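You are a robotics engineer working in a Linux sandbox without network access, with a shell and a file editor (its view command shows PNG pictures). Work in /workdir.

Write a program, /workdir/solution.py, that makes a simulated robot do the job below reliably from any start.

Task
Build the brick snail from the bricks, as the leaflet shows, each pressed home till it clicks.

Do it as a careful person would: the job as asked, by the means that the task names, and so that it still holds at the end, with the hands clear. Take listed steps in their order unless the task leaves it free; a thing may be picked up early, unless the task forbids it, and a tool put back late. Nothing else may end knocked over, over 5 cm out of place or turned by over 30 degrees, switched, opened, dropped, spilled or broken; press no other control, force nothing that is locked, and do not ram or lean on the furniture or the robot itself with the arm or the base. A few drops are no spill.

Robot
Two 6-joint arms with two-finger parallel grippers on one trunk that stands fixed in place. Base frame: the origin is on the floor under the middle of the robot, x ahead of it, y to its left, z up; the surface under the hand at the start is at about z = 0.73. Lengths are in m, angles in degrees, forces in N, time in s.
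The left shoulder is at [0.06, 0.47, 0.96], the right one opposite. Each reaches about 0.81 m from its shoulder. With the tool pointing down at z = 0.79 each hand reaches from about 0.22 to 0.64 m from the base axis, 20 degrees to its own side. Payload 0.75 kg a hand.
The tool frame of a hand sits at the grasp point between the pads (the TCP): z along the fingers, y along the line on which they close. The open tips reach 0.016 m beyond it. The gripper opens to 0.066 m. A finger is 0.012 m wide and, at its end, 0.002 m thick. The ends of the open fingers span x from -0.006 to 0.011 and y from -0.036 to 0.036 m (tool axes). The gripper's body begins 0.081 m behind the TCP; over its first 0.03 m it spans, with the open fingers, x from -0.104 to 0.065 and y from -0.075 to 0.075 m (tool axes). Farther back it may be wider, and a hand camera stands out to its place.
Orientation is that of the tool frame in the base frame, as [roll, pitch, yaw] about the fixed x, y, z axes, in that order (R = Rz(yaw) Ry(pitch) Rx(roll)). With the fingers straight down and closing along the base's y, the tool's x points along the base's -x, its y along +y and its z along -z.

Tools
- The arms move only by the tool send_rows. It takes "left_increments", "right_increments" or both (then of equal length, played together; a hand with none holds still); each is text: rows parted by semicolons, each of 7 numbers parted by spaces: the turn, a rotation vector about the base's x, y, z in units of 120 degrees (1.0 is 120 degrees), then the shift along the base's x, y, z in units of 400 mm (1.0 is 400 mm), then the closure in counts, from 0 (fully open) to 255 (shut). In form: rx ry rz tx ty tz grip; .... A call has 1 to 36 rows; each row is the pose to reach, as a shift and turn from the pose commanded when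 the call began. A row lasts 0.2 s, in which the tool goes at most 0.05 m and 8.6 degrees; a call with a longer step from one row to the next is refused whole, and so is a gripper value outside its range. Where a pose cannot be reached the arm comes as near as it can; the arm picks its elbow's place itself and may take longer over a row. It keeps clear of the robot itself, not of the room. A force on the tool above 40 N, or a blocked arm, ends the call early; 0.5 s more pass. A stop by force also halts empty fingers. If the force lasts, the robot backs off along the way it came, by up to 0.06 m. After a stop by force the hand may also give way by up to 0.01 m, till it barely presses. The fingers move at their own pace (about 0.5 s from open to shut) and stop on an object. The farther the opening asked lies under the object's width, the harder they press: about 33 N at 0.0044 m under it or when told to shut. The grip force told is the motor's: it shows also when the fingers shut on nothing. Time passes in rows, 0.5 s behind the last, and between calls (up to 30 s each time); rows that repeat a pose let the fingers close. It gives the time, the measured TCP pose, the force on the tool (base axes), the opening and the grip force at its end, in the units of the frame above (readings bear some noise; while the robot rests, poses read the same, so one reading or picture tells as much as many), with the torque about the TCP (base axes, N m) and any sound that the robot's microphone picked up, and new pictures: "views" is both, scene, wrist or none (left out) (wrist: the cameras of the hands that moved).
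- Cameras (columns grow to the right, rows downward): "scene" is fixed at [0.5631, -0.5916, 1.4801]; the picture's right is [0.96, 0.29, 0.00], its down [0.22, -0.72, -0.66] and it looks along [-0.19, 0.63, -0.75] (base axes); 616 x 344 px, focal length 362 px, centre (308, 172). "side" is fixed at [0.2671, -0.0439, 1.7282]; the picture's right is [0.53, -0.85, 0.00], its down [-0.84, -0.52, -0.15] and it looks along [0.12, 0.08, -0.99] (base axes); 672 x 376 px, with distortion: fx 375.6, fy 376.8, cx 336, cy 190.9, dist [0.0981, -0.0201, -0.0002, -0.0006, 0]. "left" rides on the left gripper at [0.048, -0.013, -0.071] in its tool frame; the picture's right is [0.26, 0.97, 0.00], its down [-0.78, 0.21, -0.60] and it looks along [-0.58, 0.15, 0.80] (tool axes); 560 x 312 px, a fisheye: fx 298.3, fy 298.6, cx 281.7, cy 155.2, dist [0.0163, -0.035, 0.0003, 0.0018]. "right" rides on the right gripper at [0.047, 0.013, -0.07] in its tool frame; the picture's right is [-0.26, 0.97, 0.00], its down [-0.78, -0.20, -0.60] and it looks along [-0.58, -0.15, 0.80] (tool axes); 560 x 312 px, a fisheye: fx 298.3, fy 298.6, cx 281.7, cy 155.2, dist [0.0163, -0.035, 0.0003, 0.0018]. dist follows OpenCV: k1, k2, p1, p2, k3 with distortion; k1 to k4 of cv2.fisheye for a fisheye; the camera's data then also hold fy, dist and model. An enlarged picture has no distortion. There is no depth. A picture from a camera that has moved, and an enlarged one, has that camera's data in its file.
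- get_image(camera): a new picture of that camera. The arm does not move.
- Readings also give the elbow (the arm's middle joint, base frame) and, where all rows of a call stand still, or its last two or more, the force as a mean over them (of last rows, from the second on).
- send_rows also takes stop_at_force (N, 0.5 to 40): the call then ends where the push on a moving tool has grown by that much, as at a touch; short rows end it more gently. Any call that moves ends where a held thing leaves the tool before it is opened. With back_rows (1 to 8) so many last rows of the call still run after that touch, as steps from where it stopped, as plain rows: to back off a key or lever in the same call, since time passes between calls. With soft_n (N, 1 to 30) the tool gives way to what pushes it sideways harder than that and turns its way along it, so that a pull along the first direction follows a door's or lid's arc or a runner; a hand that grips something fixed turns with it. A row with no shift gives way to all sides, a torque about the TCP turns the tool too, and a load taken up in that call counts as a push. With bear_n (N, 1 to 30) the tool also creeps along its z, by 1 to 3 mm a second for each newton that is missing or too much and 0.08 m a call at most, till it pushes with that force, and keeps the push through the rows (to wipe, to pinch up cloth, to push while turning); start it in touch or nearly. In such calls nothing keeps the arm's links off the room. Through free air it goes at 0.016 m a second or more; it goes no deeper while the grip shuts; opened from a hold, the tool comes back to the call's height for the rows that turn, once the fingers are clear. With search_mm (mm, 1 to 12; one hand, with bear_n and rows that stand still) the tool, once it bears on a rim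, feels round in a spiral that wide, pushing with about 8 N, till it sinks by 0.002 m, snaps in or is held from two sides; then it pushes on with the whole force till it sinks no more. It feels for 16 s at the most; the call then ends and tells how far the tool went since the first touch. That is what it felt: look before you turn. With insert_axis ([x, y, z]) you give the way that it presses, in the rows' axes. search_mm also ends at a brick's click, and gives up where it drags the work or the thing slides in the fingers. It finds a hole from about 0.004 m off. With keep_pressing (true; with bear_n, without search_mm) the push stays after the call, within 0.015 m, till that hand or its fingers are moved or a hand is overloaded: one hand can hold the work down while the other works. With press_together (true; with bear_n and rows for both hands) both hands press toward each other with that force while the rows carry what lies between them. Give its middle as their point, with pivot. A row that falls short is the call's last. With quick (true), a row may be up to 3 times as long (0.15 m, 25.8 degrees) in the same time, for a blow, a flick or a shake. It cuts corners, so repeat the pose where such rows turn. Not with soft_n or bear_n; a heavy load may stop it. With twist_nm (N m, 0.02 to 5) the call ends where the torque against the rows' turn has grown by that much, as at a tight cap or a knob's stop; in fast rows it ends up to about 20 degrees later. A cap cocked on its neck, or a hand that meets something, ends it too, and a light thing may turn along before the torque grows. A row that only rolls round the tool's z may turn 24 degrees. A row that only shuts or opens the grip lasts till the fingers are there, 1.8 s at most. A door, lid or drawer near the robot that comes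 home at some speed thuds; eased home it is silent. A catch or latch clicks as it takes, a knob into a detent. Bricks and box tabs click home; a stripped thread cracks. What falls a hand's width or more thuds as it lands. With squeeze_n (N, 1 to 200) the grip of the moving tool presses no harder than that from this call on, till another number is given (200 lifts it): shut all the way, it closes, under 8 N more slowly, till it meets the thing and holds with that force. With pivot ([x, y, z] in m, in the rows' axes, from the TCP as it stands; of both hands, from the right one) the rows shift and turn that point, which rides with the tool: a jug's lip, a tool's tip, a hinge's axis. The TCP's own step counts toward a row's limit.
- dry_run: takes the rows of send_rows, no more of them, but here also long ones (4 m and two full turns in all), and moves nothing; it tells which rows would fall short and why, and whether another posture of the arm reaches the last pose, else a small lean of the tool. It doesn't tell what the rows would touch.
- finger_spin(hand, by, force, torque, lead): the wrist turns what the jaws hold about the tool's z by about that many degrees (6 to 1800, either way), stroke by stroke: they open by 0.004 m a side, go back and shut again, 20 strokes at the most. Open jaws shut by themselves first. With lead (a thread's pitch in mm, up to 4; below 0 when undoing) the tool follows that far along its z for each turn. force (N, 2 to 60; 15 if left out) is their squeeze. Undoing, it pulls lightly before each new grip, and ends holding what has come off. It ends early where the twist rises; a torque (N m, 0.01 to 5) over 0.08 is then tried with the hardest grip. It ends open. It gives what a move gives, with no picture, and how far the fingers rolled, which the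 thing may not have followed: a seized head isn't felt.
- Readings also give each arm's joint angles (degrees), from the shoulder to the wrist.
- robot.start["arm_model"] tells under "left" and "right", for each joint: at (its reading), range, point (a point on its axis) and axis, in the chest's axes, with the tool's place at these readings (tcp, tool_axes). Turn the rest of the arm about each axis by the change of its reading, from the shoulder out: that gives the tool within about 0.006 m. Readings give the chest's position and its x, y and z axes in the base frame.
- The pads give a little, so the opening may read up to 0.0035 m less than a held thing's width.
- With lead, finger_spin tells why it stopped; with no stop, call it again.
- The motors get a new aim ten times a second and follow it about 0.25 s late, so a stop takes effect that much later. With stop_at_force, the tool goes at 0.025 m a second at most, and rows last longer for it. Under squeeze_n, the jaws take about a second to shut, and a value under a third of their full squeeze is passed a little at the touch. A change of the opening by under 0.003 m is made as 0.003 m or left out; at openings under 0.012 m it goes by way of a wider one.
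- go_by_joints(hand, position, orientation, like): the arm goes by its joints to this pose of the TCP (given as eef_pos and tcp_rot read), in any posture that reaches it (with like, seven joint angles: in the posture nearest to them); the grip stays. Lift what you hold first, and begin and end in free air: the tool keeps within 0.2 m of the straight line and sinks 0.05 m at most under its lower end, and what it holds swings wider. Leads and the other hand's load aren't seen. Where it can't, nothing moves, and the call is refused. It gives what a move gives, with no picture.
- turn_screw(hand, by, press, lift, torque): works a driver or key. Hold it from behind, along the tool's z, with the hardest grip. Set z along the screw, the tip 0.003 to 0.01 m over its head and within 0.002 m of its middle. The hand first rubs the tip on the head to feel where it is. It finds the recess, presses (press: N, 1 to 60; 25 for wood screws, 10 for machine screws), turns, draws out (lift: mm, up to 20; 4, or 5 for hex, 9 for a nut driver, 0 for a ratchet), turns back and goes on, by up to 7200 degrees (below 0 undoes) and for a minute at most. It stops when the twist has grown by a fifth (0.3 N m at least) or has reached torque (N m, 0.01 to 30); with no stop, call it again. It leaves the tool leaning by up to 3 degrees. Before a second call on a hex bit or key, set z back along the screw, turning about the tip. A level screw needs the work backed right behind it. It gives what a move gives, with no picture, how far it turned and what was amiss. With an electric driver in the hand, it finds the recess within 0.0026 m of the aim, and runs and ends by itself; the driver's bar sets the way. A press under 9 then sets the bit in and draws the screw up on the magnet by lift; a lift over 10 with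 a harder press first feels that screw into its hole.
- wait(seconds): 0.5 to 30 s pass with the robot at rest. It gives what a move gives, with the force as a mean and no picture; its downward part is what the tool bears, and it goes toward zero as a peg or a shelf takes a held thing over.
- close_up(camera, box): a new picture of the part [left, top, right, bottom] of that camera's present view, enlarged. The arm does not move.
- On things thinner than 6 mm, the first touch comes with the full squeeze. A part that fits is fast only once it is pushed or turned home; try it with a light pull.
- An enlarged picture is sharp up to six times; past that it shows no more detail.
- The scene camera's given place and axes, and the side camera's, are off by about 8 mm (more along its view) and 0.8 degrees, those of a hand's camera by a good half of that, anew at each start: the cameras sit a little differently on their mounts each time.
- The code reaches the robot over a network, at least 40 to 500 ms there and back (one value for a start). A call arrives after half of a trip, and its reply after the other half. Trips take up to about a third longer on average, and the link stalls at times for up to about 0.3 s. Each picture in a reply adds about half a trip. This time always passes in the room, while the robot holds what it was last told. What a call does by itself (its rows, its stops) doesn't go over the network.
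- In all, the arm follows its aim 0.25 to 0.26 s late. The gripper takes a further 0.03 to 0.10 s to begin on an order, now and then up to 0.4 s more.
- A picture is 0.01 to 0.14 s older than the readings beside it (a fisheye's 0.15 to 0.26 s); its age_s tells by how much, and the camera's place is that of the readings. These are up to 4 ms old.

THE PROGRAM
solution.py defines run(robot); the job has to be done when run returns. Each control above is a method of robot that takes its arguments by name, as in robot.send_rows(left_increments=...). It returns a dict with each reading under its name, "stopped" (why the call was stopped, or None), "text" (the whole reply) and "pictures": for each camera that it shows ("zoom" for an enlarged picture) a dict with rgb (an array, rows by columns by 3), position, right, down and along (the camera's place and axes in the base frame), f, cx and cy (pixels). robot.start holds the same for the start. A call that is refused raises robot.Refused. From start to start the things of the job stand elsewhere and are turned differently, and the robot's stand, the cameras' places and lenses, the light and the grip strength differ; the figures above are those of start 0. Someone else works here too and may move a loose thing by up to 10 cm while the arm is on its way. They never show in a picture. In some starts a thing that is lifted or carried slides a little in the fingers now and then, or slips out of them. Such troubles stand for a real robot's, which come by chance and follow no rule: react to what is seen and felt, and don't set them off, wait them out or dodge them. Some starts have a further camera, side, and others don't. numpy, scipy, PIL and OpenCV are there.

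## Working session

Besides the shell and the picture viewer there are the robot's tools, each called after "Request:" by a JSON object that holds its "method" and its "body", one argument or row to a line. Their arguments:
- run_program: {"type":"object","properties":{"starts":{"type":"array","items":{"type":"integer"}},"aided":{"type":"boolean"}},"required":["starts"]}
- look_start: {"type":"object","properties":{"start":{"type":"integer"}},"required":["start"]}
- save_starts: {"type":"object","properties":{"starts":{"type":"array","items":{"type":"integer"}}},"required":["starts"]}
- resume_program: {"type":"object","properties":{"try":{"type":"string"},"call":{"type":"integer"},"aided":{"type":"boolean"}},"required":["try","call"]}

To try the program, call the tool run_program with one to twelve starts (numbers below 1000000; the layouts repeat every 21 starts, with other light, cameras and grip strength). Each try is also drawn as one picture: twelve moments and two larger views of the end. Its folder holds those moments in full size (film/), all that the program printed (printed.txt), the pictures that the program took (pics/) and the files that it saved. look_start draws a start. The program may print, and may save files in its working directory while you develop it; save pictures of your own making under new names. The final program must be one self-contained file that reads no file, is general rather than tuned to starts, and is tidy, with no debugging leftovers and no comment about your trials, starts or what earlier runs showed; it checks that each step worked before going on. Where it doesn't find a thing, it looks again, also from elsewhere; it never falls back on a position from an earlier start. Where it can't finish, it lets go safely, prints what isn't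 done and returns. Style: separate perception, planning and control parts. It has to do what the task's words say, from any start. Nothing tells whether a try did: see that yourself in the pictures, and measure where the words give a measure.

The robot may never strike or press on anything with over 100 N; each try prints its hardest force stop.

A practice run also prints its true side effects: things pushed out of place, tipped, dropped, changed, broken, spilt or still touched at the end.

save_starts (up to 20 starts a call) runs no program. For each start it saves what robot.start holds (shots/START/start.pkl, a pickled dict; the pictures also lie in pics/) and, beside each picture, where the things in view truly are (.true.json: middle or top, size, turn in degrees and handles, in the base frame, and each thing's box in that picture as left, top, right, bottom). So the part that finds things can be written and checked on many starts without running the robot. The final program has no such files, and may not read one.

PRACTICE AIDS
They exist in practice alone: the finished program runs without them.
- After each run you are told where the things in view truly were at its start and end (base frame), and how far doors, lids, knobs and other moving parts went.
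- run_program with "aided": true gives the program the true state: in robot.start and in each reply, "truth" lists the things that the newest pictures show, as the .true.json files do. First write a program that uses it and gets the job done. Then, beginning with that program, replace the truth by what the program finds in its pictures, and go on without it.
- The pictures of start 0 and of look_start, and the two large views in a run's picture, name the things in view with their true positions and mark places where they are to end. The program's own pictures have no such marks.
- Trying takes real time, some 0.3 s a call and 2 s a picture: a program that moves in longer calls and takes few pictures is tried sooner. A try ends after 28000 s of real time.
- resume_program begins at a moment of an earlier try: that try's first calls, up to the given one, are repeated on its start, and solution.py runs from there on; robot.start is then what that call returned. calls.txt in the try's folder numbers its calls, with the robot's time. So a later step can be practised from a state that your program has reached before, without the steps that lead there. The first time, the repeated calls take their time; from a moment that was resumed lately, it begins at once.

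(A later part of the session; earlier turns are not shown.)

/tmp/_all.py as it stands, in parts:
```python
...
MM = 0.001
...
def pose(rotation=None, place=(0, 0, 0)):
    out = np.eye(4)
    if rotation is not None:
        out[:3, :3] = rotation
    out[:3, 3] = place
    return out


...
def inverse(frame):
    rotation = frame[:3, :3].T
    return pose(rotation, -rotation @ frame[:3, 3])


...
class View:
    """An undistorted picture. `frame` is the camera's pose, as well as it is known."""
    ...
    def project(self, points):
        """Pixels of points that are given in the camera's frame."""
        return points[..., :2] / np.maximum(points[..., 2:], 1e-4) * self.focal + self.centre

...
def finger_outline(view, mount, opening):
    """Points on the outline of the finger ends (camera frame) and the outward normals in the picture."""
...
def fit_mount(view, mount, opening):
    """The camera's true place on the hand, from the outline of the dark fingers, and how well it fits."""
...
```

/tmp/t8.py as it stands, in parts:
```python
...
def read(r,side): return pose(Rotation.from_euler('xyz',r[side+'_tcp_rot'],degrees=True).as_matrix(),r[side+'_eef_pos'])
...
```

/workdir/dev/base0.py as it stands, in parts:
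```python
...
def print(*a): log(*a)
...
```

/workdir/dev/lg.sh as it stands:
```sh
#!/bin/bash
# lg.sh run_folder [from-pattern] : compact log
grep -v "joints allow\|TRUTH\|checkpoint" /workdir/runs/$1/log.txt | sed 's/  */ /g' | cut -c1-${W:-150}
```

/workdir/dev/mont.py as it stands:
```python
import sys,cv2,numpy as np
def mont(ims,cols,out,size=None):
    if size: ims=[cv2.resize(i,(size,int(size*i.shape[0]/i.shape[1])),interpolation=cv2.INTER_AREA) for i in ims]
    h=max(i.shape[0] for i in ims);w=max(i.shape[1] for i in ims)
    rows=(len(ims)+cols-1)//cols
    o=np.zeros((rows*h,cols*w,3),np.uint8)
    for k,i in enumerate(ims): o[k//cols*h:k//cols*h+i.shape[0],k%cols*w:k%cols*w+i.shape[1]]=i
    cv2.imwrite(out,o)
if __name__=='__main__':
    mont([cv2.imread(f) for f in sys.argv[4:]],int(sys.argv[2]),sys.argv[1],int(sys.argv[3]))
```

```bash
cd /workdir && dev/lg.sh 019_start12 | awk '/===== yellow 2x2/{f=1} f' | head -50
```

```text
===== yellow 2x2 brick
PICK yellow 2x2 brick [0.28 0.351] 0.04 0.0476
 go [ 3.3 -2.4 -2.5 | 0.3 -0.1 0.4] t 55 w 0.0477 [3.9, -2.4, -1.3]
 sight brick 2 rise 0 0.81 0.91 n209 [ 1.0 2.4 -1.7 | 0.3 0.2 0.4]
 pic 8 locate
 go [ 3.1 -1.4 -0.8 | 0.3 -0.2 0.1] t 56 w 0.0477 [0.8, -1.3, 2.4]
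 sight brick 2 rise 0 0.77 0.89 n209 [ 0.9 -0.6 0.5 | -0.2 -0.4 -0.2]
 pic 9 locate
 go [ 2.5 -1.2 -2.7 | 0.4 0.0 0.4] t 57 w 0.0477 [1.2, 0.6, 3.2]
 go [ 1.2 -0.6 -1.6 | 0.0 0.0 0.2] t 58 w 0.0477 [4.3, -2.0, -3.1]
 go [ -0.5 0.3 -0.2 | -0.1 -0.1 0.2] t 60 w 0.0477 [3.1, -1.6, -4.2]
 go [ 0.1 0.1 0.7 | -0.0 -0.2 0.2] t 61 w 0.0477 [-2.4, 0.7, 2.8]
 shut 0.0307 21.2
 go [ 0.1 -0.1 -0.5 | -0.1 -0.2 -0.1] t 64 w 0.0307 [0.5, -0.2, -4.5]
 held 0.74 n179 [ -0.4 0.0 -2.0 | 0.2 -0.8 0.3]
 go [ -1.6 1.3 -1.5 | 0.3 -0.2 0.3] t 67 w 0.0307 [-4.4, 3.3, 0.9]
 held 0.72 n179 [ 0.1 0.0 -0.2 | -0.2 -0.1 0.0]
 sight plate 12 rise 0 0.74 0.87 n781 [ -0.3 -2.1 1.0 | -0.1 -0.1 -0.2]
 pic 10 site
 go [ 2.0 -0.6 0.1 | 0.0 -0.4 0.3] t 68 w 0.0307 [-2.1, 1.5, 1.5]
 held 0.73 n179 [ 0.3 -0.2 -0.4 | 0.3 0.3 0.1]
 sight plate 12 rise 0 0.74 0.88 n895 [ 0.3 -0.2 0.8 | -0.1 -0.0 0.0]
 pic 11 site
 REL [ -1.6 2.8 4.6 | -0.2 0.4 0.1]
 go [ -0.3 1.1 -2.7 | 0.0 -0.0 0.1] t 72 w 0.0307 [5.0, -5.3, -3.1]
 held 0.73 n179 [ -0.2 0.1 0.2 | -0.2 -0.2 -0.2]
 sight plate 12 rise 0 0.72 0.87 n908 [ -0.5 0.9 -0.0 | 0.1 0.0 -0.0]
 pic 12 site
 REL [ -2.3 2.4 4.6 | 0.4 0.4 -0.4]
 go [ -1.4 0.7 -3.5 | 0.1 0.3 0.0] t 76 w 0.0307 [4.5, -4.8, -3.1]
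 held 0.73 n179 [ 0.0 -0.0 0.1 | 0.1 0.2 0.0]
 sight plate 12 rise 0 0.71 0.88 n907 [ 1.0 -1.9 -0.4 | 0.1 0.1 0.1]
 pic 13 site
 REL [ -0.6 1.9 3.2 | 0.1 0.1 0.1]
 go [ -3.9 3.4 -5.3 | 0.5 0.6 -0.0] t 80 w 0.0307 [5.4, -5.6, -2.9]
 held 0.75 n179 [ -0.1 0.0 0.0 | -0.1 -0.2 -0.2]
 sight plate 12 rise 0 0.46 0.62 n949 [ -1.4 6.6 0.1 | 0.8 -0.0 0.7]
 sight plate 12 rise 0.006 0.34 0.40 n960 [ 1.9 -3.8 3.7 | 0.9 0.4 0.4]
 sight plate 12 rise -0.006 0.40 0.52 n933 [ -0.2 4.7 -2.1 | 0.2 -0.3 0.8]
 pic 14 lost
SETBACK the plate is not where it was seen
 go [ -0.9 1.0 -3.7 | 0.2 0.1 0.3] t 82 w 0.0307 [1.7, -2.0, -5.1]
 go [ 1.6 -0.9 -2.3 | 0.1 0.0 0.3] t 84 w 0.0307 [0.9, -0.5, 1.8]
 held 0.70 n180 [ -0.1 0.1 0.3 | 0.0 0.1 0.1]
 go [ 3.2 -0.8 3.6 | 0.2 -0.2 0.4] t 86 w 0.0307 [-4.0, 2.7, 27.0]
 go [ 1.2 -0.9 -2.3 | 0.1 0.2 -0.1] t 90 w 0.0397 [0.3, 0.4, -3.6]
 go [ -3.2 1.1 -4.0 | 0.4 0.7 -0.0] t 92 w 0.0397 [0.5, 0.3, -2.8]
 go [ -0.6 -5.4 -1.5 | -0.6 0.2 -0.2] t 95 w 0.0397 [-1.1, -3.3, -1.7]
 go [ -1.0 0.5 -3.8 | -0.0 0.5 0.4] t 99 w 0.0397 [-3.2, 1.6, -1.7]
PICK yellow 2x2 brick [0.336 0.33 ] 0.01 0.0476
```

```bash
cd /workdir && dev/lg.sh 019_start12 | awk '/===== black/{f=1} f' | head -75
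```

```text
===== black round
PICK black round [0.426 0.322] 0.01 0.0316
 go [ 2.9 0.9 1.1 | 0.4 0.2 0.3] t 185 w 0.0316 [0.9, -0.5, 2.0]
 sight round 1 rise 0 0.75 0.83 n76 [ -1.4 -1.7 1.4 | -0.1 -0.1 -0.2]
 pic 31 locate
 go [ 3.5 -1.1 0.9 | 0.4 0.3 0.0] t 186 w 0.0316 [2.0, 0.2, 2.9]
 sight round 1 rise 0 0.66 0.69 n77 [ 0.2 -0.1 0.1 | -0.1 -0.0 1.5]
 pic 32 locate
 go [ 2.4 -0.9 -1.0 | 0.3 0.1 -0.3] t 188 w 0.0316 [0.5, -0.4, 1.5]
 go [ 1.6 -0.5 -1.0 | 0.3 -0.1 -0.0] t 189 w 0.0316 [5.3, -1.8, -3.6]
 go [ 0.5 -0.2 -0.6 | -0.2 -0.0 0.3] t 190 w 0.0316 [5.0, -1.9, -3.3]
 go [ -1.1 1.2 -0.7 | -0.2 -0.0 0.2] t 191 w 0.0316 [0.6, 0.0, 2.7]
 shut 0.0146 20.6
 go [ 0.2 -1.5 1.1 | -0.2 -0.4 -0.2] t 194 w 0.0146 [1.4, -1.6, -3.2]
 held 0.64 n51 [ -0.6 0.3 -0.6 | -0.4 0.9 -0.0]
 go [ 1.0 -1.6 0.9 | -0.1 -0.1 -0.1] t 197 w 0.0146 [-1.0, -0.3, -1.5]
 held 0.61 n51 [ -0.2 0.1 0.6 | 0.0 0.7 -0.0]
 sight plate 12 rise 0 0.82 0.92 n1354 [ 1.7 6.0 -2.6 | 0.4 -0.3 0.2]
 pic 33 site
 go [ 1.1 -0.6 -1.4 | -0.4 0.4 0.0] t 200 w 0.0146 [0.0, -0.7, 2.1]
 held 0.62 n52 [ 0.2 -0.1 -0.1 | 0.4 0.3 0.0]
 sight plate 12 rise 0 0.78 0.89 n1062 [ 0.2 0.0 0.3 | 0.0 0.0 -0.1]
 pic 34 site
 REL [ 0.5 -2.2 3.3 | 0.1 0.4 0.1]
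 go [ -0.4 -1.7 -3.2 | 0.0 0.3 -0.2] t 204 w 0.0146 [4.1, -3.8, -2.9]
 held 0.61 n52 [ -0.1 0.1 0.1 | -0.1 -0.2 0.0]
 sight plate 12 rise 0 0.77 0.90 n1038 [ 0.5 0.3 0.4 | -0.1 -0.1 -0.0]
 pic 35 site
 REL [ -1.1 -3.6 2.7 | -0.5 0.1 0.1]
 go [ -2.1 0.6 -3.5 | 0.2 0.4 -0.2] t 209 w 0.0146 [4.8, -3.6, -3.1]
 held 0.61 n52 [ 0.1 -0.1 -0.2 | 0.2 -0.1 0.0]
 sight plate 12 rise 0 0.78 0.90 n1025 [ -0.3 -0.5 -0.2 | 0.0 0.0 -0.1]
 pic 36 site
 REL [ 0.1 0.1 3.3 | 0.3 -0.2 0.0]
 push 2.0 [-0.5, 1.4, 11.9] xyz [366.15 206.661 825.001] w 0.0146
 push 4.0 [0.0, 1.0, 16.4] xyz [366.145 206.757 825.002] w 0.0146
 push 6.0 [-1.1, 1.5, 19.2] xyz [366.058 206.964 824.798] w 0.0146
 push 8.0 [2.5, -2.8, 19.8] xyz [365.963 207.081 824.787] w 0.0146
 push 10.0 [2.0, -1.5, 21.2] xyz [365.965 207.181 824.587] w 0.0146
 push 12.0 [2.4, -1.6, 22.6] xyz [366.085 207.101 823.582] w 0.0146
 held 0.60 n52 [ -0.1 -0.1 -1.0 | 1.0 0.6 -0.0]
 sight plate 12 rise 0 0.77 0.88 n970 [ 2.9 -3.0 -0.1 | -0.1 -0.0 -0.1]
 pic 37 site
 REL [ 0.7 2.4 2.8 | -1.1 1.0 0.5]
 SOUND heard: pop
 push 0 [-1.9, 1.0, 4.2] xyz [365.519 207.619 823.543] w 0.0146
 go [ -1.6 0.6 -3.8 | 0.2 0.5 0.3] t 223 w 0.0146 [-0.4, 0.9, -4.0]
 held 0.61 n52 [ 0.1 -0.0 -0.3 | -0.0 0.1 -0.0]
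 sight plate 12 rise 0 0.75 0.85 n985 [ -0.1 -0.4 0.4 | -0.2 0.0 0.1]
 pic 38 site
 REL [ 0.2 0.3 3.2 | 0.1 -0.2 -0.1]
 held 0.64 n53 [ -0.0 0.1 0.1 | -0.0 0.2 -0.0]
 sight plate 12 rise 0 0.75 0.86 n946 [ 1.1 -1.5 0.1 | -0.1 0.0 -0.2]
 pic 39 site
 REL [ 0.5 2.2 3.1 | 0.3 -0.1 0.1]
 push 0 [-1.8, 1.1, 3.3] xyz [366.985 205.722 823.659] w 0.0146
 go [ -0.7 0.1 -4.2 | 0.3 0.2 0.1] t 229 w 0.0146 [4.7, -3.9, -2.4]
 held 0.61 n52 [ 0.1 -0.0 -0.1 | -0.0 -0.1 -0.0]
 sight plate 12 rise 0 0.76 0.86 n975 [ 0.4 -0.1 0.1 | 0.0 -0.0 0.0]
 pic 40 site
 SOUND heard: click
 REL [ 0.0 -1.1 3.1 | -0.4 -0.1 -0.1]
 held 0.57 n51 [ -0.1 0.1 0.0 | -0.2 -0.0 0.0]
 sight plate 12 rise 0 0.76 0.86 n965 [ 1.1 -1.2 0.0 | 0.0 0.0 -0.2]
 pic 41 site
 REL [ 0.2 0.7 2.9 | -0.3 -0.2 0.1]
 SOUND heard: pop
 push 0 [0.8, -1.1, 1.9] xyz [369.178 203.361 823.458] w 0.0146
 SET black round attempts 5 force 12.0
 go [ -1.8 1.0 -4.4 | 0.4 0.5 -0.1] t 237 w 0.0236 [0.4, 0.4, -3.1]
===== black round
RELAY black round [0.575 0.186] left 0.16 0.0316 lean [-0.168 -0.045]
 go [ 0.3 1.3 -2.9 | 0.2 0.4 -0.0] t 243 w 0.0316 [-0.3, -0.1, 1.7]
 sight round 1 rise 0 0.72 0.87 n77 [ -1.9 -3.9 1.2 | -0.2 0.1 5.4]
 pic 42 locate
```

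```bash
cd /workdir/runs/019_start12 && python3 ../../dev/mont.py /tmp/m.png 2 0 v036_site.jpg v037_site.jpg v038_site.jpg v041_site.jpg && python3 -c "
import cv2;print(cv2.imread('/tmp/m.png').shape)"
```

```text
(1120, 1120, 3)
```

View /tmp/m.png

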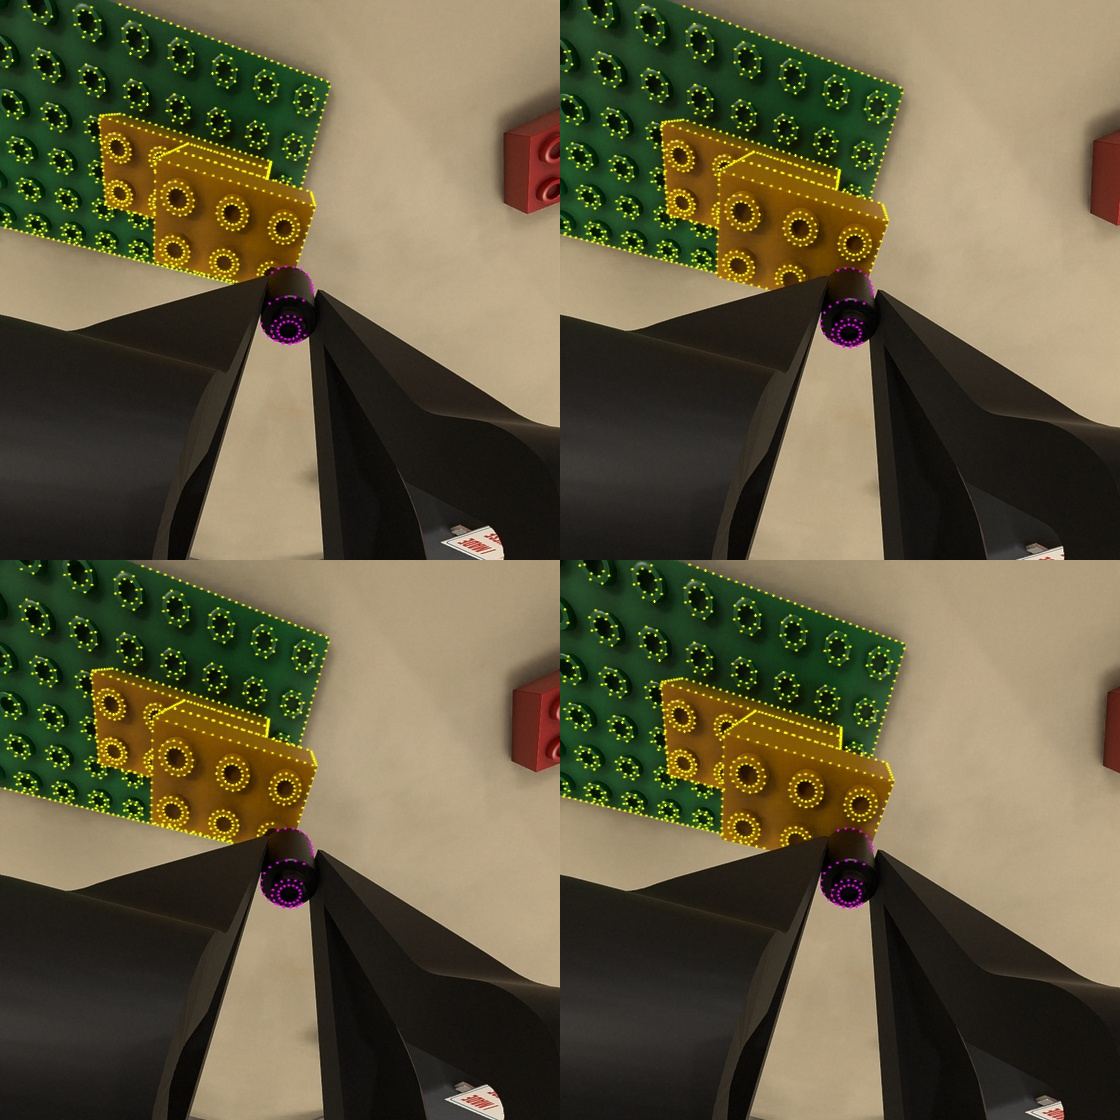

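```bash
cd /workdir && dev/lg.sh 019_start13 | awk '/===== yellow 2x2/{f=1} f' | head -70
```

```text
===== yellow 2x2 brick
 go [ 0.8 0.8 -1.6 | -0.2 -0.0 0.4] t 62 w 0.0394 [5.5, 0.8, 0.0]
 go [ -1.5 -0.4 -5.3 | 0.3 0.4 0.4] t 66 w 0.066 [-3.0, 1.5, -1.1]
 go [ -0.6 -0.0 -3.2 | 0.4 -0.0 0.1] t 68 w 0.066 [-3.6, 2.2, 1.0]
 mount 0.20905248078036823
 sight slope 2 rise 0 0.85 0.92 n147 [ -4.2 3.0 17.9 | -1.3 0.9 3.5]
 pic 8 locate
RELAY yellow 2x2 brick [0.403 0.11 ] left 0.21 0.0476 lean [-0.174 0. ]
 go [ -0.2 -2.3 -3.1 | 0.3 0.0 -0.2] t 72 w 0.048 [-4.4, 4.7, 0.2]
 sight brick 2 rise 0 0.79 0.92 n209 [ -5.9 2.8 -4.3 | -0.1 0.2 0.5]
 pic 9 locate
 go [ 0.8 -1.1 -2.7 | 0.5 0.3 0.1] t 73 w 0.048 [1.3, 0.2, 1.9]
 sight brick 2 rise 0 0.05 0.03 n209 [ -3.7 -7.1 1.6 | -0.2 -0.2 -0.2]
 sight brick 2 rise 0.006 0.06 0.02 n209 [ -2.0 -7.5 6.1 | -0.0 -0.0 -1.7]
 sight brick 2 rise -0.006 0.04 0.02 n209 [ -5.5 -5.8 -6.0 | 0.0 -0.0 -5.3]
 pic 10 lost
SETBACK the yellow 2x2 brick is not where it was seen
 go [ 1.0 -1.9 -3.7 | 0.3 -0.1 0.0] t 77 w 0.048 [4.3, -0.5, 0.4]
 go [ -1.6 -7.1 -4.2 | -0.4 0.6 -0.2] t 80 w 0.048 [-1.4, -2.5, -1.0]
 go [ -1.0 6.5 -3.9 | 0.4 0.1 0.1] t 83 w 0.0394 [-0.6, 3.1, -1.0]
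 go [ -2.3 -0.1 -5.3 | 0.3 0.6 0.1] t 88 w 0.048 [-4.2, 0.3, -1.1]
RELAY yellow 2x2 brick [0.436 0.188] left 0.21 0.0476 lean [-0.174 0. ]
 go [ -0.1 -0.8 -2.4 | 0.5 0.3 0.2] t 92 w 0.048 [-4.2, 3.1, 1.7]
 sight brick 2 rise 0 0.79 0.92 n209 [ -3.2 2.0 0.5 | -0.2 -0.2 0.0]
 pic 11 locate
 go [ 1.3 -0.9 -1.4 | 0.7 0.1 -0.1] t 93 w 0.048 [0.2, -0.3, 2.0]
 sight brick 2 rise 0 0.73 0.90 n209 [ -1.5 0.6 0.7 | -0.1 -0.0 -0.0]
 pic 12 locate
 go [ 1.9 -1.3 0.6 | 0.4 -0.1 0.1] t 94 w 0.048 [5.1, -4.7, -1.2]
 go [ 0.9 -0.6 -1.1 | 0.2 -0.2 0.2] t 96 w 0.048 [4.5, -4.2, -2.5]
 go [ -0.9 0.0 -2.4 | -0.2 0.1 0.1] t 97 w 0.048 [5.1, -4.8, -3.4]
 go [ 0.3 0.7 -0.2 | 0.2 0.1 0.0] t 98 w 0.048 [-4.8, 3.3, 2.2]
 shut 0.0 25.7
SETBACK the yellow 2x2 brick is not in the hand
 go [ 0.1 0.2 -1.2 | -0.0 -0.0 -0.0] t 102 w 0.01 [0.4, 0.4, -4.0]
 go [ -0.1 -1.7 -2.6 | 0.2 -0.1 -0.1] t 106 w 0.01 [4.9, -1.6, 0.7]
 go [ -0.9 -6.6 -4.1 | -0.2 0.5 -0.3] t 109 w 0.01 [-1.1, -1.4, -0.8]
 go [ -0.8 -0.8 -4.3 | 0.3 0.4 0.2] t 113 w 0.01 [-3.5, 0.3, -2.1]
RELAY yellow 2x2 brick [0.438 0.188] left 0.20 0.0476 lean [-0.174 0. ]
 go [ 0.4 0.0 -2.0 | 0.4 0.2 0.3] t 117 w 0.048 [-4.4, 2.8, 1.0]
 sight brick 2 rise 0 0.78 0.91 n209 [ -2.6 2.2 -0.2 | -0.0 -0.0 -0.3]
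 pic 13 locate
 go [ 0.7 -1.2 -2.5 | 0.2 0.2 0.3] t 118 w 0.048 [1.5, -1.7, 2.1]
 sight brick 2 rise 0 0.72 0.90 n209 [ -1.3 1.5 0.1 | -0.1 -0.2 -0.0]
 pic 14 locate
 go [ 1.4 -0.9 0.0 | 0.2 -0.2 0.3] t 120 w 0.048 [4.4, -3.5, -1.7]
 go [ -0.1 0.0 -1.8 | 0.3 -0.0 -0.1] t 121 w 0.048 [4.8, -4.2, -2.6]
 go [ -1.3 0.5 -2.0 | 0.4 0.1 -0.2] t 122 w 0.048 [3.9, -2.9, -4.7]
 go [ -0.0 -1.2 -0.7 | 0.1 0.1 0.3] t 124 w 0.048 [-4.2, 3.5, 2.6]
 shut 0.0 26.0
SETBACK the yellow 2x2 brick is not in the hand
 go [ 0.7 0.3 -0.7 | -0.0 -0.0 0.2] t 127 w 0.01 [0.1, -0.5, -4.1]
 go [ 0.5 -2.3 -2.2 | 0.3 -0.4 -0.2] t 131 w 0.01 [4.2, -0.9, -0.5]
 go [ -0.5 -7.3 -4.7 | -0.3 0.5 -0.3] t 134 w 0.01 [-1.9, -2.2, -2.2]
```

```bash
cd /workdir && dev/lg.sh 019_start3 | head -32; echo ...; dev/lg.sh 019_start3 | grep -v "^ go\|pic \|sight\|held" | awk '/===== yellow 2x4/{f=1} f' | head -100
```

```text
 go [ -1.3 -1.4 -1.1 | 0.2 -0.1 0.1] t 3 w 0.066 [5.0, -0.7, 1.2]
 go [ 0.7 -4.4 -3.8 | -0.3 0.4 -0.2] t 6 w 0.066 [-0.1, -3.8, -0.5]
 go [ 0.8 2.1 -1.7 | -0.4 -0.0 0.1] t 9 w 0.066 [4.7, 1.5, 0.8]
 go [ -0.6 5.0 -5.5 | 0.3 0.3 0.0] t 12 w 0.066 [-0.9, 2.2, -0.8]
===== yellow 2x4 brick
SITE [0.06 0.47 0.96] [ -15.0 30.0 0.0 | 0.0 0.0 0.0]
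 go [ -1.6 0.7 -2.9 | 0.2 0.5 0.3] t 16 w 0.066 [-2.4, 1.9, -0.7]
 go [ 0.2 2.1 -0.5 | 0.3 0.1 0.2] t 19 w 0.066 [-2.9, 2.0, 0.9]
 mount 0.47482938328626373
 sight brick 2 rise 0 0.77 0.88 n230 [ 0.4 1.4 -0.3 | 0.6 0.2 -0.9]
 pic 1 locate
 plate grasp 2.7483772250326317 [ 16.0 32.0 23.4 | -0.0 -0.0 -90.0]
 go [ -0.1 -1.2 -0.5 | 0.5 0.2 -0.3] t 24 w 0.03 [-7.1, 6.6, 0.9]
 sight plate 12 rise 0 0.83 0.90 n945 [ 4.0 -0.5 -0.1 | -0.1 0.5 -0.4]
 pic 2 locate
 go [ 0.5 -0.8 -0.1 | 0.3 -0.2 0.2] t 26 w 0.03 [-6.1, 4.9, 1.9]
 sight plate 12 rise 0 0.80 0.89 n752 [ 0.3 -0.0 0.1 | -0.0 -0.0 -0.0]
 pic 3 locate
 go [ -1.2 -0.2 -2.3 | 0.4 0.3 0.2] t 27 w 0.03 [2.2, -1.3, 2.8]
 go [ -0.8 0.4 -1.8 | 0.2 -0.1 0.2] t 28 w 0.03 [10.7, -8.6, -2.9]
 go [ 2.5 -1.4 4.1 | -0.3 -0.1 -0.3] t 30 w 0.03 [-1.6, 0.6, -2.5]
 go [ 1.2 -0.1 -0.2 | 0.1 -0.1 -0.2] t 31 w 0.03 [1.6, -1.3, 4.2]
 shut 0.0244 32.8
 go [ 1.0 -1.8 -1.0 | 0.0 -0.0 -0.2] t 34 w 0.0244 [7.7, -5.6, -3.1]
 go [ 1.2 -1.4 1.0 | -0.1 -0.1 -0.1] t 36 w 0.0244 [8.2, -5.2, -1.4]
 go [ 2.0 -1.4 -2.3 | -0.0 0.0 0.2] t 40 w 0.0297 [0.2, -0.9, -3.5]
 sight plate 12 rise 0 0.82 0.89 n823 [ -0.4 0.0 0.1 | -0.1 0.0 0.0]
 pic 4 locate
PICK yellow 2x4 brick [0.305 0.237] 0.54 0.041600000000000005
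 go [ 1.0 -2.5 -6.2 | 0.2 0.2 0.1] t 44 w 0.0419 [4.2, -4.1, -3.1]
 sight brick 4 rise 0 0.80 0.92 n361 [ 4.7 2.4 -1.3 | 0.9 -0.3 -0.7]
 pic 5 locate
...
===== yellow 2x4 brick
SITE [0.06 0.47 0.96] [ -15.0 30.0 0.0 | 0.0 0.0 0.0]
 mount 0.47482938328626373
 plate grasp 2.7483772250326317 [ 16.0 32.0 23.4 | -0.0 -0.0 -90.0]
 shut 0.0244 32.8
PICK yellow 2x4 brick [0.305 0.237] 0.54 0.041600000000000005
 shut 0.0304 32.9
 REL [ 0.2 2.4 4.7 | 0.8 0.1 -0.2]
 REL [ 0.6 2.4 5.0 | 0.5 0.2 0.2]
 REL [ 0.7 0.8 3.8 | 0.1 -0.0 -0.0]
 push 6 [6.8, -4.8, 14.7] xyz [518.924 164.995 766.729] w 0.0304
 push 9 [7.0, -4.7, 16.2] xyz [518.925 165.097 766.736] w 0.0304
 push 12 [5.8, -4.3, 19.6] xyz [518.723 165.197 766.55 ] w 0.0304
 push 15 [1.4, -0.9, 18.7] xyz [518.519 165.091 764.871] w 0.0304
 push 18 [6.9, -4.4, 24.7] xyz [518.416 165.386 763.985] w 0.0304
 push 21 [5.8, -3.7, 30.0] xyz [518.414 165.486 763.899] w 0.0304
 SOUND heard: click
 push 24 [11.3, -7.8, 32.1] xyz [518.314 165.588 763.606] w 0.0304
 REL [ -0.0 -0.0 0.4 | 0.6 -0.2 -0.0]
 push 0 [1.4, -0.2, 0.6] xyz [517.667 165.665 762.939] w 0.0304
 SET yellow 2x4 brick attempts 3 force 30
===== yellow 2x2 brick
RELAY yellow 2x2 brick [0.612 0.256] left 0.43 0.0476 lean [-0.174 0. ]
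 shut 0.0304 33.0
 to [0.56 0.255]
PICK yellow 2x2 brick [0.559 0.255] 0.01 0.0476
 shut 0.0304 33.3
 REL [ -0.5 -2.7 4.3 | -1.1 -0.2 0.2]
 REL [ -1.6 -2.3 4.6 | -0.4 0.2 0.0]
 REL [ -0.2 -1.3 3.5 | -0.4 -0.1 -0.0]
 REL [ -0.9 -2.5 4.5 | -0.6 0.1 -0.1]
 REL [ -0.1 0.2 4.3 | 0.1 0.2 -0.1]
 push 6 [5.8, -3.9, 10.0] xyz [520.168 183.22 781.557] w 0.0304
 SOUND heard: click
 push 9 [2.4, -0.8, 15.3] xyz [519.762 183.72 780.768] w 0.0304
 REL [ 0.2 0.1 -0.0 | 0.2 -0.4 -0.1]
 push 0 [7.4, -4.7, 0.5] xyz [519.981 183.471 780.572] w 0.0304
 SET yellow 2x2 brick attempts 5 force 30
===== yellow 2x3 brick
PICK yellow 2x3 brick [0.404 0.072] 0.13 0.0476
 shut 0.0304 33.0
 REL [ -1.9 -3.0 4.8 | -0.9 -0.1 -0.1]
 REL [ 1.4 -2.0 4.9 | -0.3 -0.2 0.0]
 REL [ -0.2 -0.9 3.8 | -0.2 0.0 0.1]
 SOUND heard: click
 push 6 [8.9, -5.2, 12.4] xyz [521.927 191.87 801.599] w 0.0304
 REL [ 0.0 0.0 0.2 | -0.3 0.1 0.0]
 push 0 [4.5, -3.8, 2.0] xyz [521.512 191.98 801.094] w 0.0304
 SET yellow 2x3 brick attempts 3 force 30
===== black round
PICK black round [0.26 0.317] 0.01 0.0316
 shut 0.0145 32.6
 REL [ -1.2 -5.1 4.6 | -0.8 0.1 0.3]
 REL [ -0.9 0.6 1.5 | 0.3 -0.2 0.2]
 push 2.0 [9.2, -4.8, 12.0] xyz [531.451 205.261 826.184] w 0.0145
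 push 4.0 [4.2, -2.5, 15.2] xyz [531.451 205.361 826.184] w 0.0145
 push 6.0 [2.1, 0.0, 14.5] xyz [531.45 205.663 826.183] w 0.0145
 SOUND heard: pop
 push 8.0 [5.3, -2.8, 16.5] xyz [531.551 206.162 825.883] w 0.0145
 REL [ -2.1 -1.2 1.2 | -1.1 0.5 -0.4]
 push 0 [-1.7, 1.5, 2.1] xyz [532.795 207.108 826.545] w 0.0145
 REL [ 0.7 -0.4 1.1 | -0.0 -0.4 0.1]
 REL [ 1.3 -0.7 1.2 | 0.5 -0.7 -0.2]
 push 0 [-3.0, 1.4, 2.4] xyz [534.75 209.904 825.885] w 0.0145
 REL [ 3.1 1.5 2.2 | 0.5 -0.0 -0.1]
 REL [ -0.4 -0.5 2.7 | 0.0 0.1 -0.2]
 REL [ -0.0 1.0 2.4 | -0.0 0.0 -0.1]
 push 0 [-1.6, 0.1, 1.9] xyz [530.433 210.829 827.074] w 0.0145
 REL [ -0.1 0.1 2.5 | 0.1 -0.1 -0.0]
 REL [ -0.3 0.5 2.6 | 0.2 -0.1 -0.1]
 push 0 [-3.1, 1.1, 2.2] xyz [531.534 209.993 826.993] w 0.0145
 REL [ 1.6 -0.0 2.8 | 0.0 -0.1 0.1]
 REL [ -0.2 -0.3 2.5 | -0.0 0.1 -0.2]
 REL [ 0.4 1.1 2.4 | 0.1 0.0 0.0]
 push 0 [-5.8, 3.5, -0.4] xyz [531.934 209.8 827.36 ] w 0.0145
 REL [ -0.3 -0.2 2.6 | 0.1 -0.2 -0.2]
 REL [ 1.4 2.8 2.1 | -0.4 -0.9 0.5]
 push 0 [7.2, -3.2, 6.3] xyz [533.956 208.364 827.154] w 0.0145
 REL [ 0.1 0.1 2.6 | 0.1 0.2 0.2]
 REL [ 1.2 3.1 2.4 | -0.0 -0.2 0.8]
 push 0 [3.7, -1.6, 2.9] xyz [537.666 206.74 827.117] w 0.0145
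 REL [ 0.2 -0.4 2.7 | 0.0 0.1 0.0]
 REL [ 1.3 2.5 2.4 | -0.0 -0.3 0.5]
 push 0 [2.6, -1.8, 3.2] xyz [541.109 205.103 827.03 ] w 0.0145
 REL [ 0.2 0.1 2.8 | -0.2 0.1 -0.2]
 REL [ 0.6 1.8 2.6 | 0.5 0.2 -0.0]
 push 0 [7.4, -4.8, 5.6] xyz [543.333 203.531 826.954] w 0.0145
 REL [ -0.2 -0.3 2.4 | -0.0 -0.2 0.1]
 REL [ -0.1 -0.0 2.4 | 0.2 -0.1 0.1]
 push 0 [7.3, -3.9, 4.1] xyz [544.689 202.03 826.884] w 0.0145
 REL [ 0.4 -0.4 2.7 | -0.0 -0.2 -0.0]
 REL [ 0.4 1.3 2.6 | 0.2 0.4 0.3]
 push 0 [8.5, -4.6, 6.2] xyz [545.373 202.568 826.874] w 0.0145
 REL [ -0.4 -0.1 2.9 | -0.0 0.1 0.0]
 REL [ 0.6 2.1 2.7 | 0.2 -0.1 0.3]
 push 0 [0.9, -0.9, 1.7] xyz [546.323 201.243 827.013] w 0.0145
 REL [ -0.9 -1.3 2.6 | -0.5 -0.0 0.1]
 REL [ 0.8 0.4 3.1 | 0.1 -0.1 0.3]
 REL [ 4.0 7.7 2.5 | 0.3 -0.1 1.3]
 push 0 [-3.4, 2.1, 0.4] xyz [550.216 199.172 827.092] w 0.0145
```

```bash
cd /workdir && cat runs/019_start13/calls.txt | sed -n 36,52p | tr '\n' ';'; ls runs/019_start13/pics | head -40 | tr '\n' ' '; cat runs/019_start13/pics/000_left.json | head -40 | tr -d '\n ' 
```

```text
36 52.3 s close_up;37 54.5 s send_rows;38 55.7 s send_rows;39 57.0 s send_rows;40 62.1 s send_rows;41 65.5 s send_rows;42 67.8 s send_rows;43 68.0 s close_up;44 68.4 s close_up;45 69.8 s send_rows;46 71.5 s send_rows;47 71.7 s close_up;48 73.1 s send_rows;49 73.3 s close_up;50 77.1 s send_rows;51 80.2 s send_rows;52 83.3 s send_rows;000_left.json 000_left.png 000_right.json 000_right.png 000_scene.json 000_scene.png 000_side.json 000_side.png 007_side.json 007_side.png 011_zoom.json 011_zoom.png 012_zoom.json 012_zoom.png 015_zoom.json 015_zoom.png 018_zoom.json 018_zoom.png 027_zoom.json 027_zoom.png 030_zoom.json 030_zoom.png 032_zoom.json 032_zoom.png 036_zoom.json 036_zoom.png 044_zoom.json 044_zoom.png 054_zoom.json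 054_zoom.png 055_zoom.json 055_zoom.png 058_zoom.json 058_zoom.png 061_zoom.json 061_zoom.png 066_side.json 066_side.png 071_zoom.json 071_zoom.png {"position":[0.2942,0.0743,1.0954],"right":[-0.2509,0.9678,0.0168],"down":[0.7829,0.1927,0.5916],"along":[0.5694,0.1615,-0.8061],"f":298.3,"cx":281.7,"cy":155.2,"fy":298.6,"dist":[0.0163,-0.035,0.0003,0.0018],"model":"fisheye","age_s":0.198}
```

```bash
cd /workdir && cat >> dev/lib.py <<'E'
def load_pic(path):
    d=json.load(open(path[:-4]+'.json'));d['rgb']=cv2.imread(path)[...,::-1];return d
def nominal_mount(s,side):
    d=pickle.load(open(f'/workdir/shots/{s}/start.pkl','rb'))
    tool=pose(Rotation.from_euler('xyz',d[side+'_tcp_rot'],degrees=True).as_matrix(),d[side+'_eef_pos'])
    return inverse(tool)@View(d['pictures'][side]).frame
def draw_fingers(v,mount,opening,img=None,col=(0,255,255)):
    if img is None: img=np.ascontiguousarray(v.rgb[...,::-1]).copy()
    for p in v.project(finger_outline(v,mount,opening)[0]): cv2.circle(img,tuple(np.rint(p*16).astype(int)),16,col,-1,cv2.LINE_AA,4)
    return img
E
cat > /tmp/m1.py <<'E'
exec(open('/workdir/dev/lib.py').read())
ims=[]
for run,s,side,n in(('019',13,'left','054'),('019',13,'right','011'),('019',3,'left',None),('019',12,'left',None)):
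    f=sorted(glob.glob(f'/workdir/runs/{run}_start{s}/pics/{n or "*"}_zoom.png'))[0]
    v=View(load_pic(f));m0=nominal_mount(s,side);m,sc=fit_mount(v,m0,.066)
    print(f,sc,m0[:3,3]/MM,(m-m0)[:3,3]/MM,v.size,v.focal)
    ims.append(draw_fingers(v,m,.066,draw_fingers(v,m0,.066,col=(0,0,255))))
mont(ims,2,'/tmp/m.png')
E
python3 /tmp/m1.py
```

```text
/workdir/runs/019_start13/pics/054_zoom.png 0.20905248078036817 [ 47.674 -12.977 -71.169] [  2.172   0.735 -14.539] [560 560] 309.1
/workdir/runs/019_start13/pics/011_zoom.png 0.5004327538910192 [ 47.147  12.909 -70.998] [-9.205 -3.913 14.075] [560 560] 309.1
/workdir/runs/019_start3/pics/011_zoom.png 0.4748293832862639 [ 48.052 -12.878 -71.346] [ 0.517  1.363 -8.851] [560 560] 309.1
/workdir/runs/019_start12/pics/011_zoom.png 0.33096908150807025 [ 47.948 -12.862 -71.134] [-6.919 -0.122  5.273] [560 560] 309.1
```

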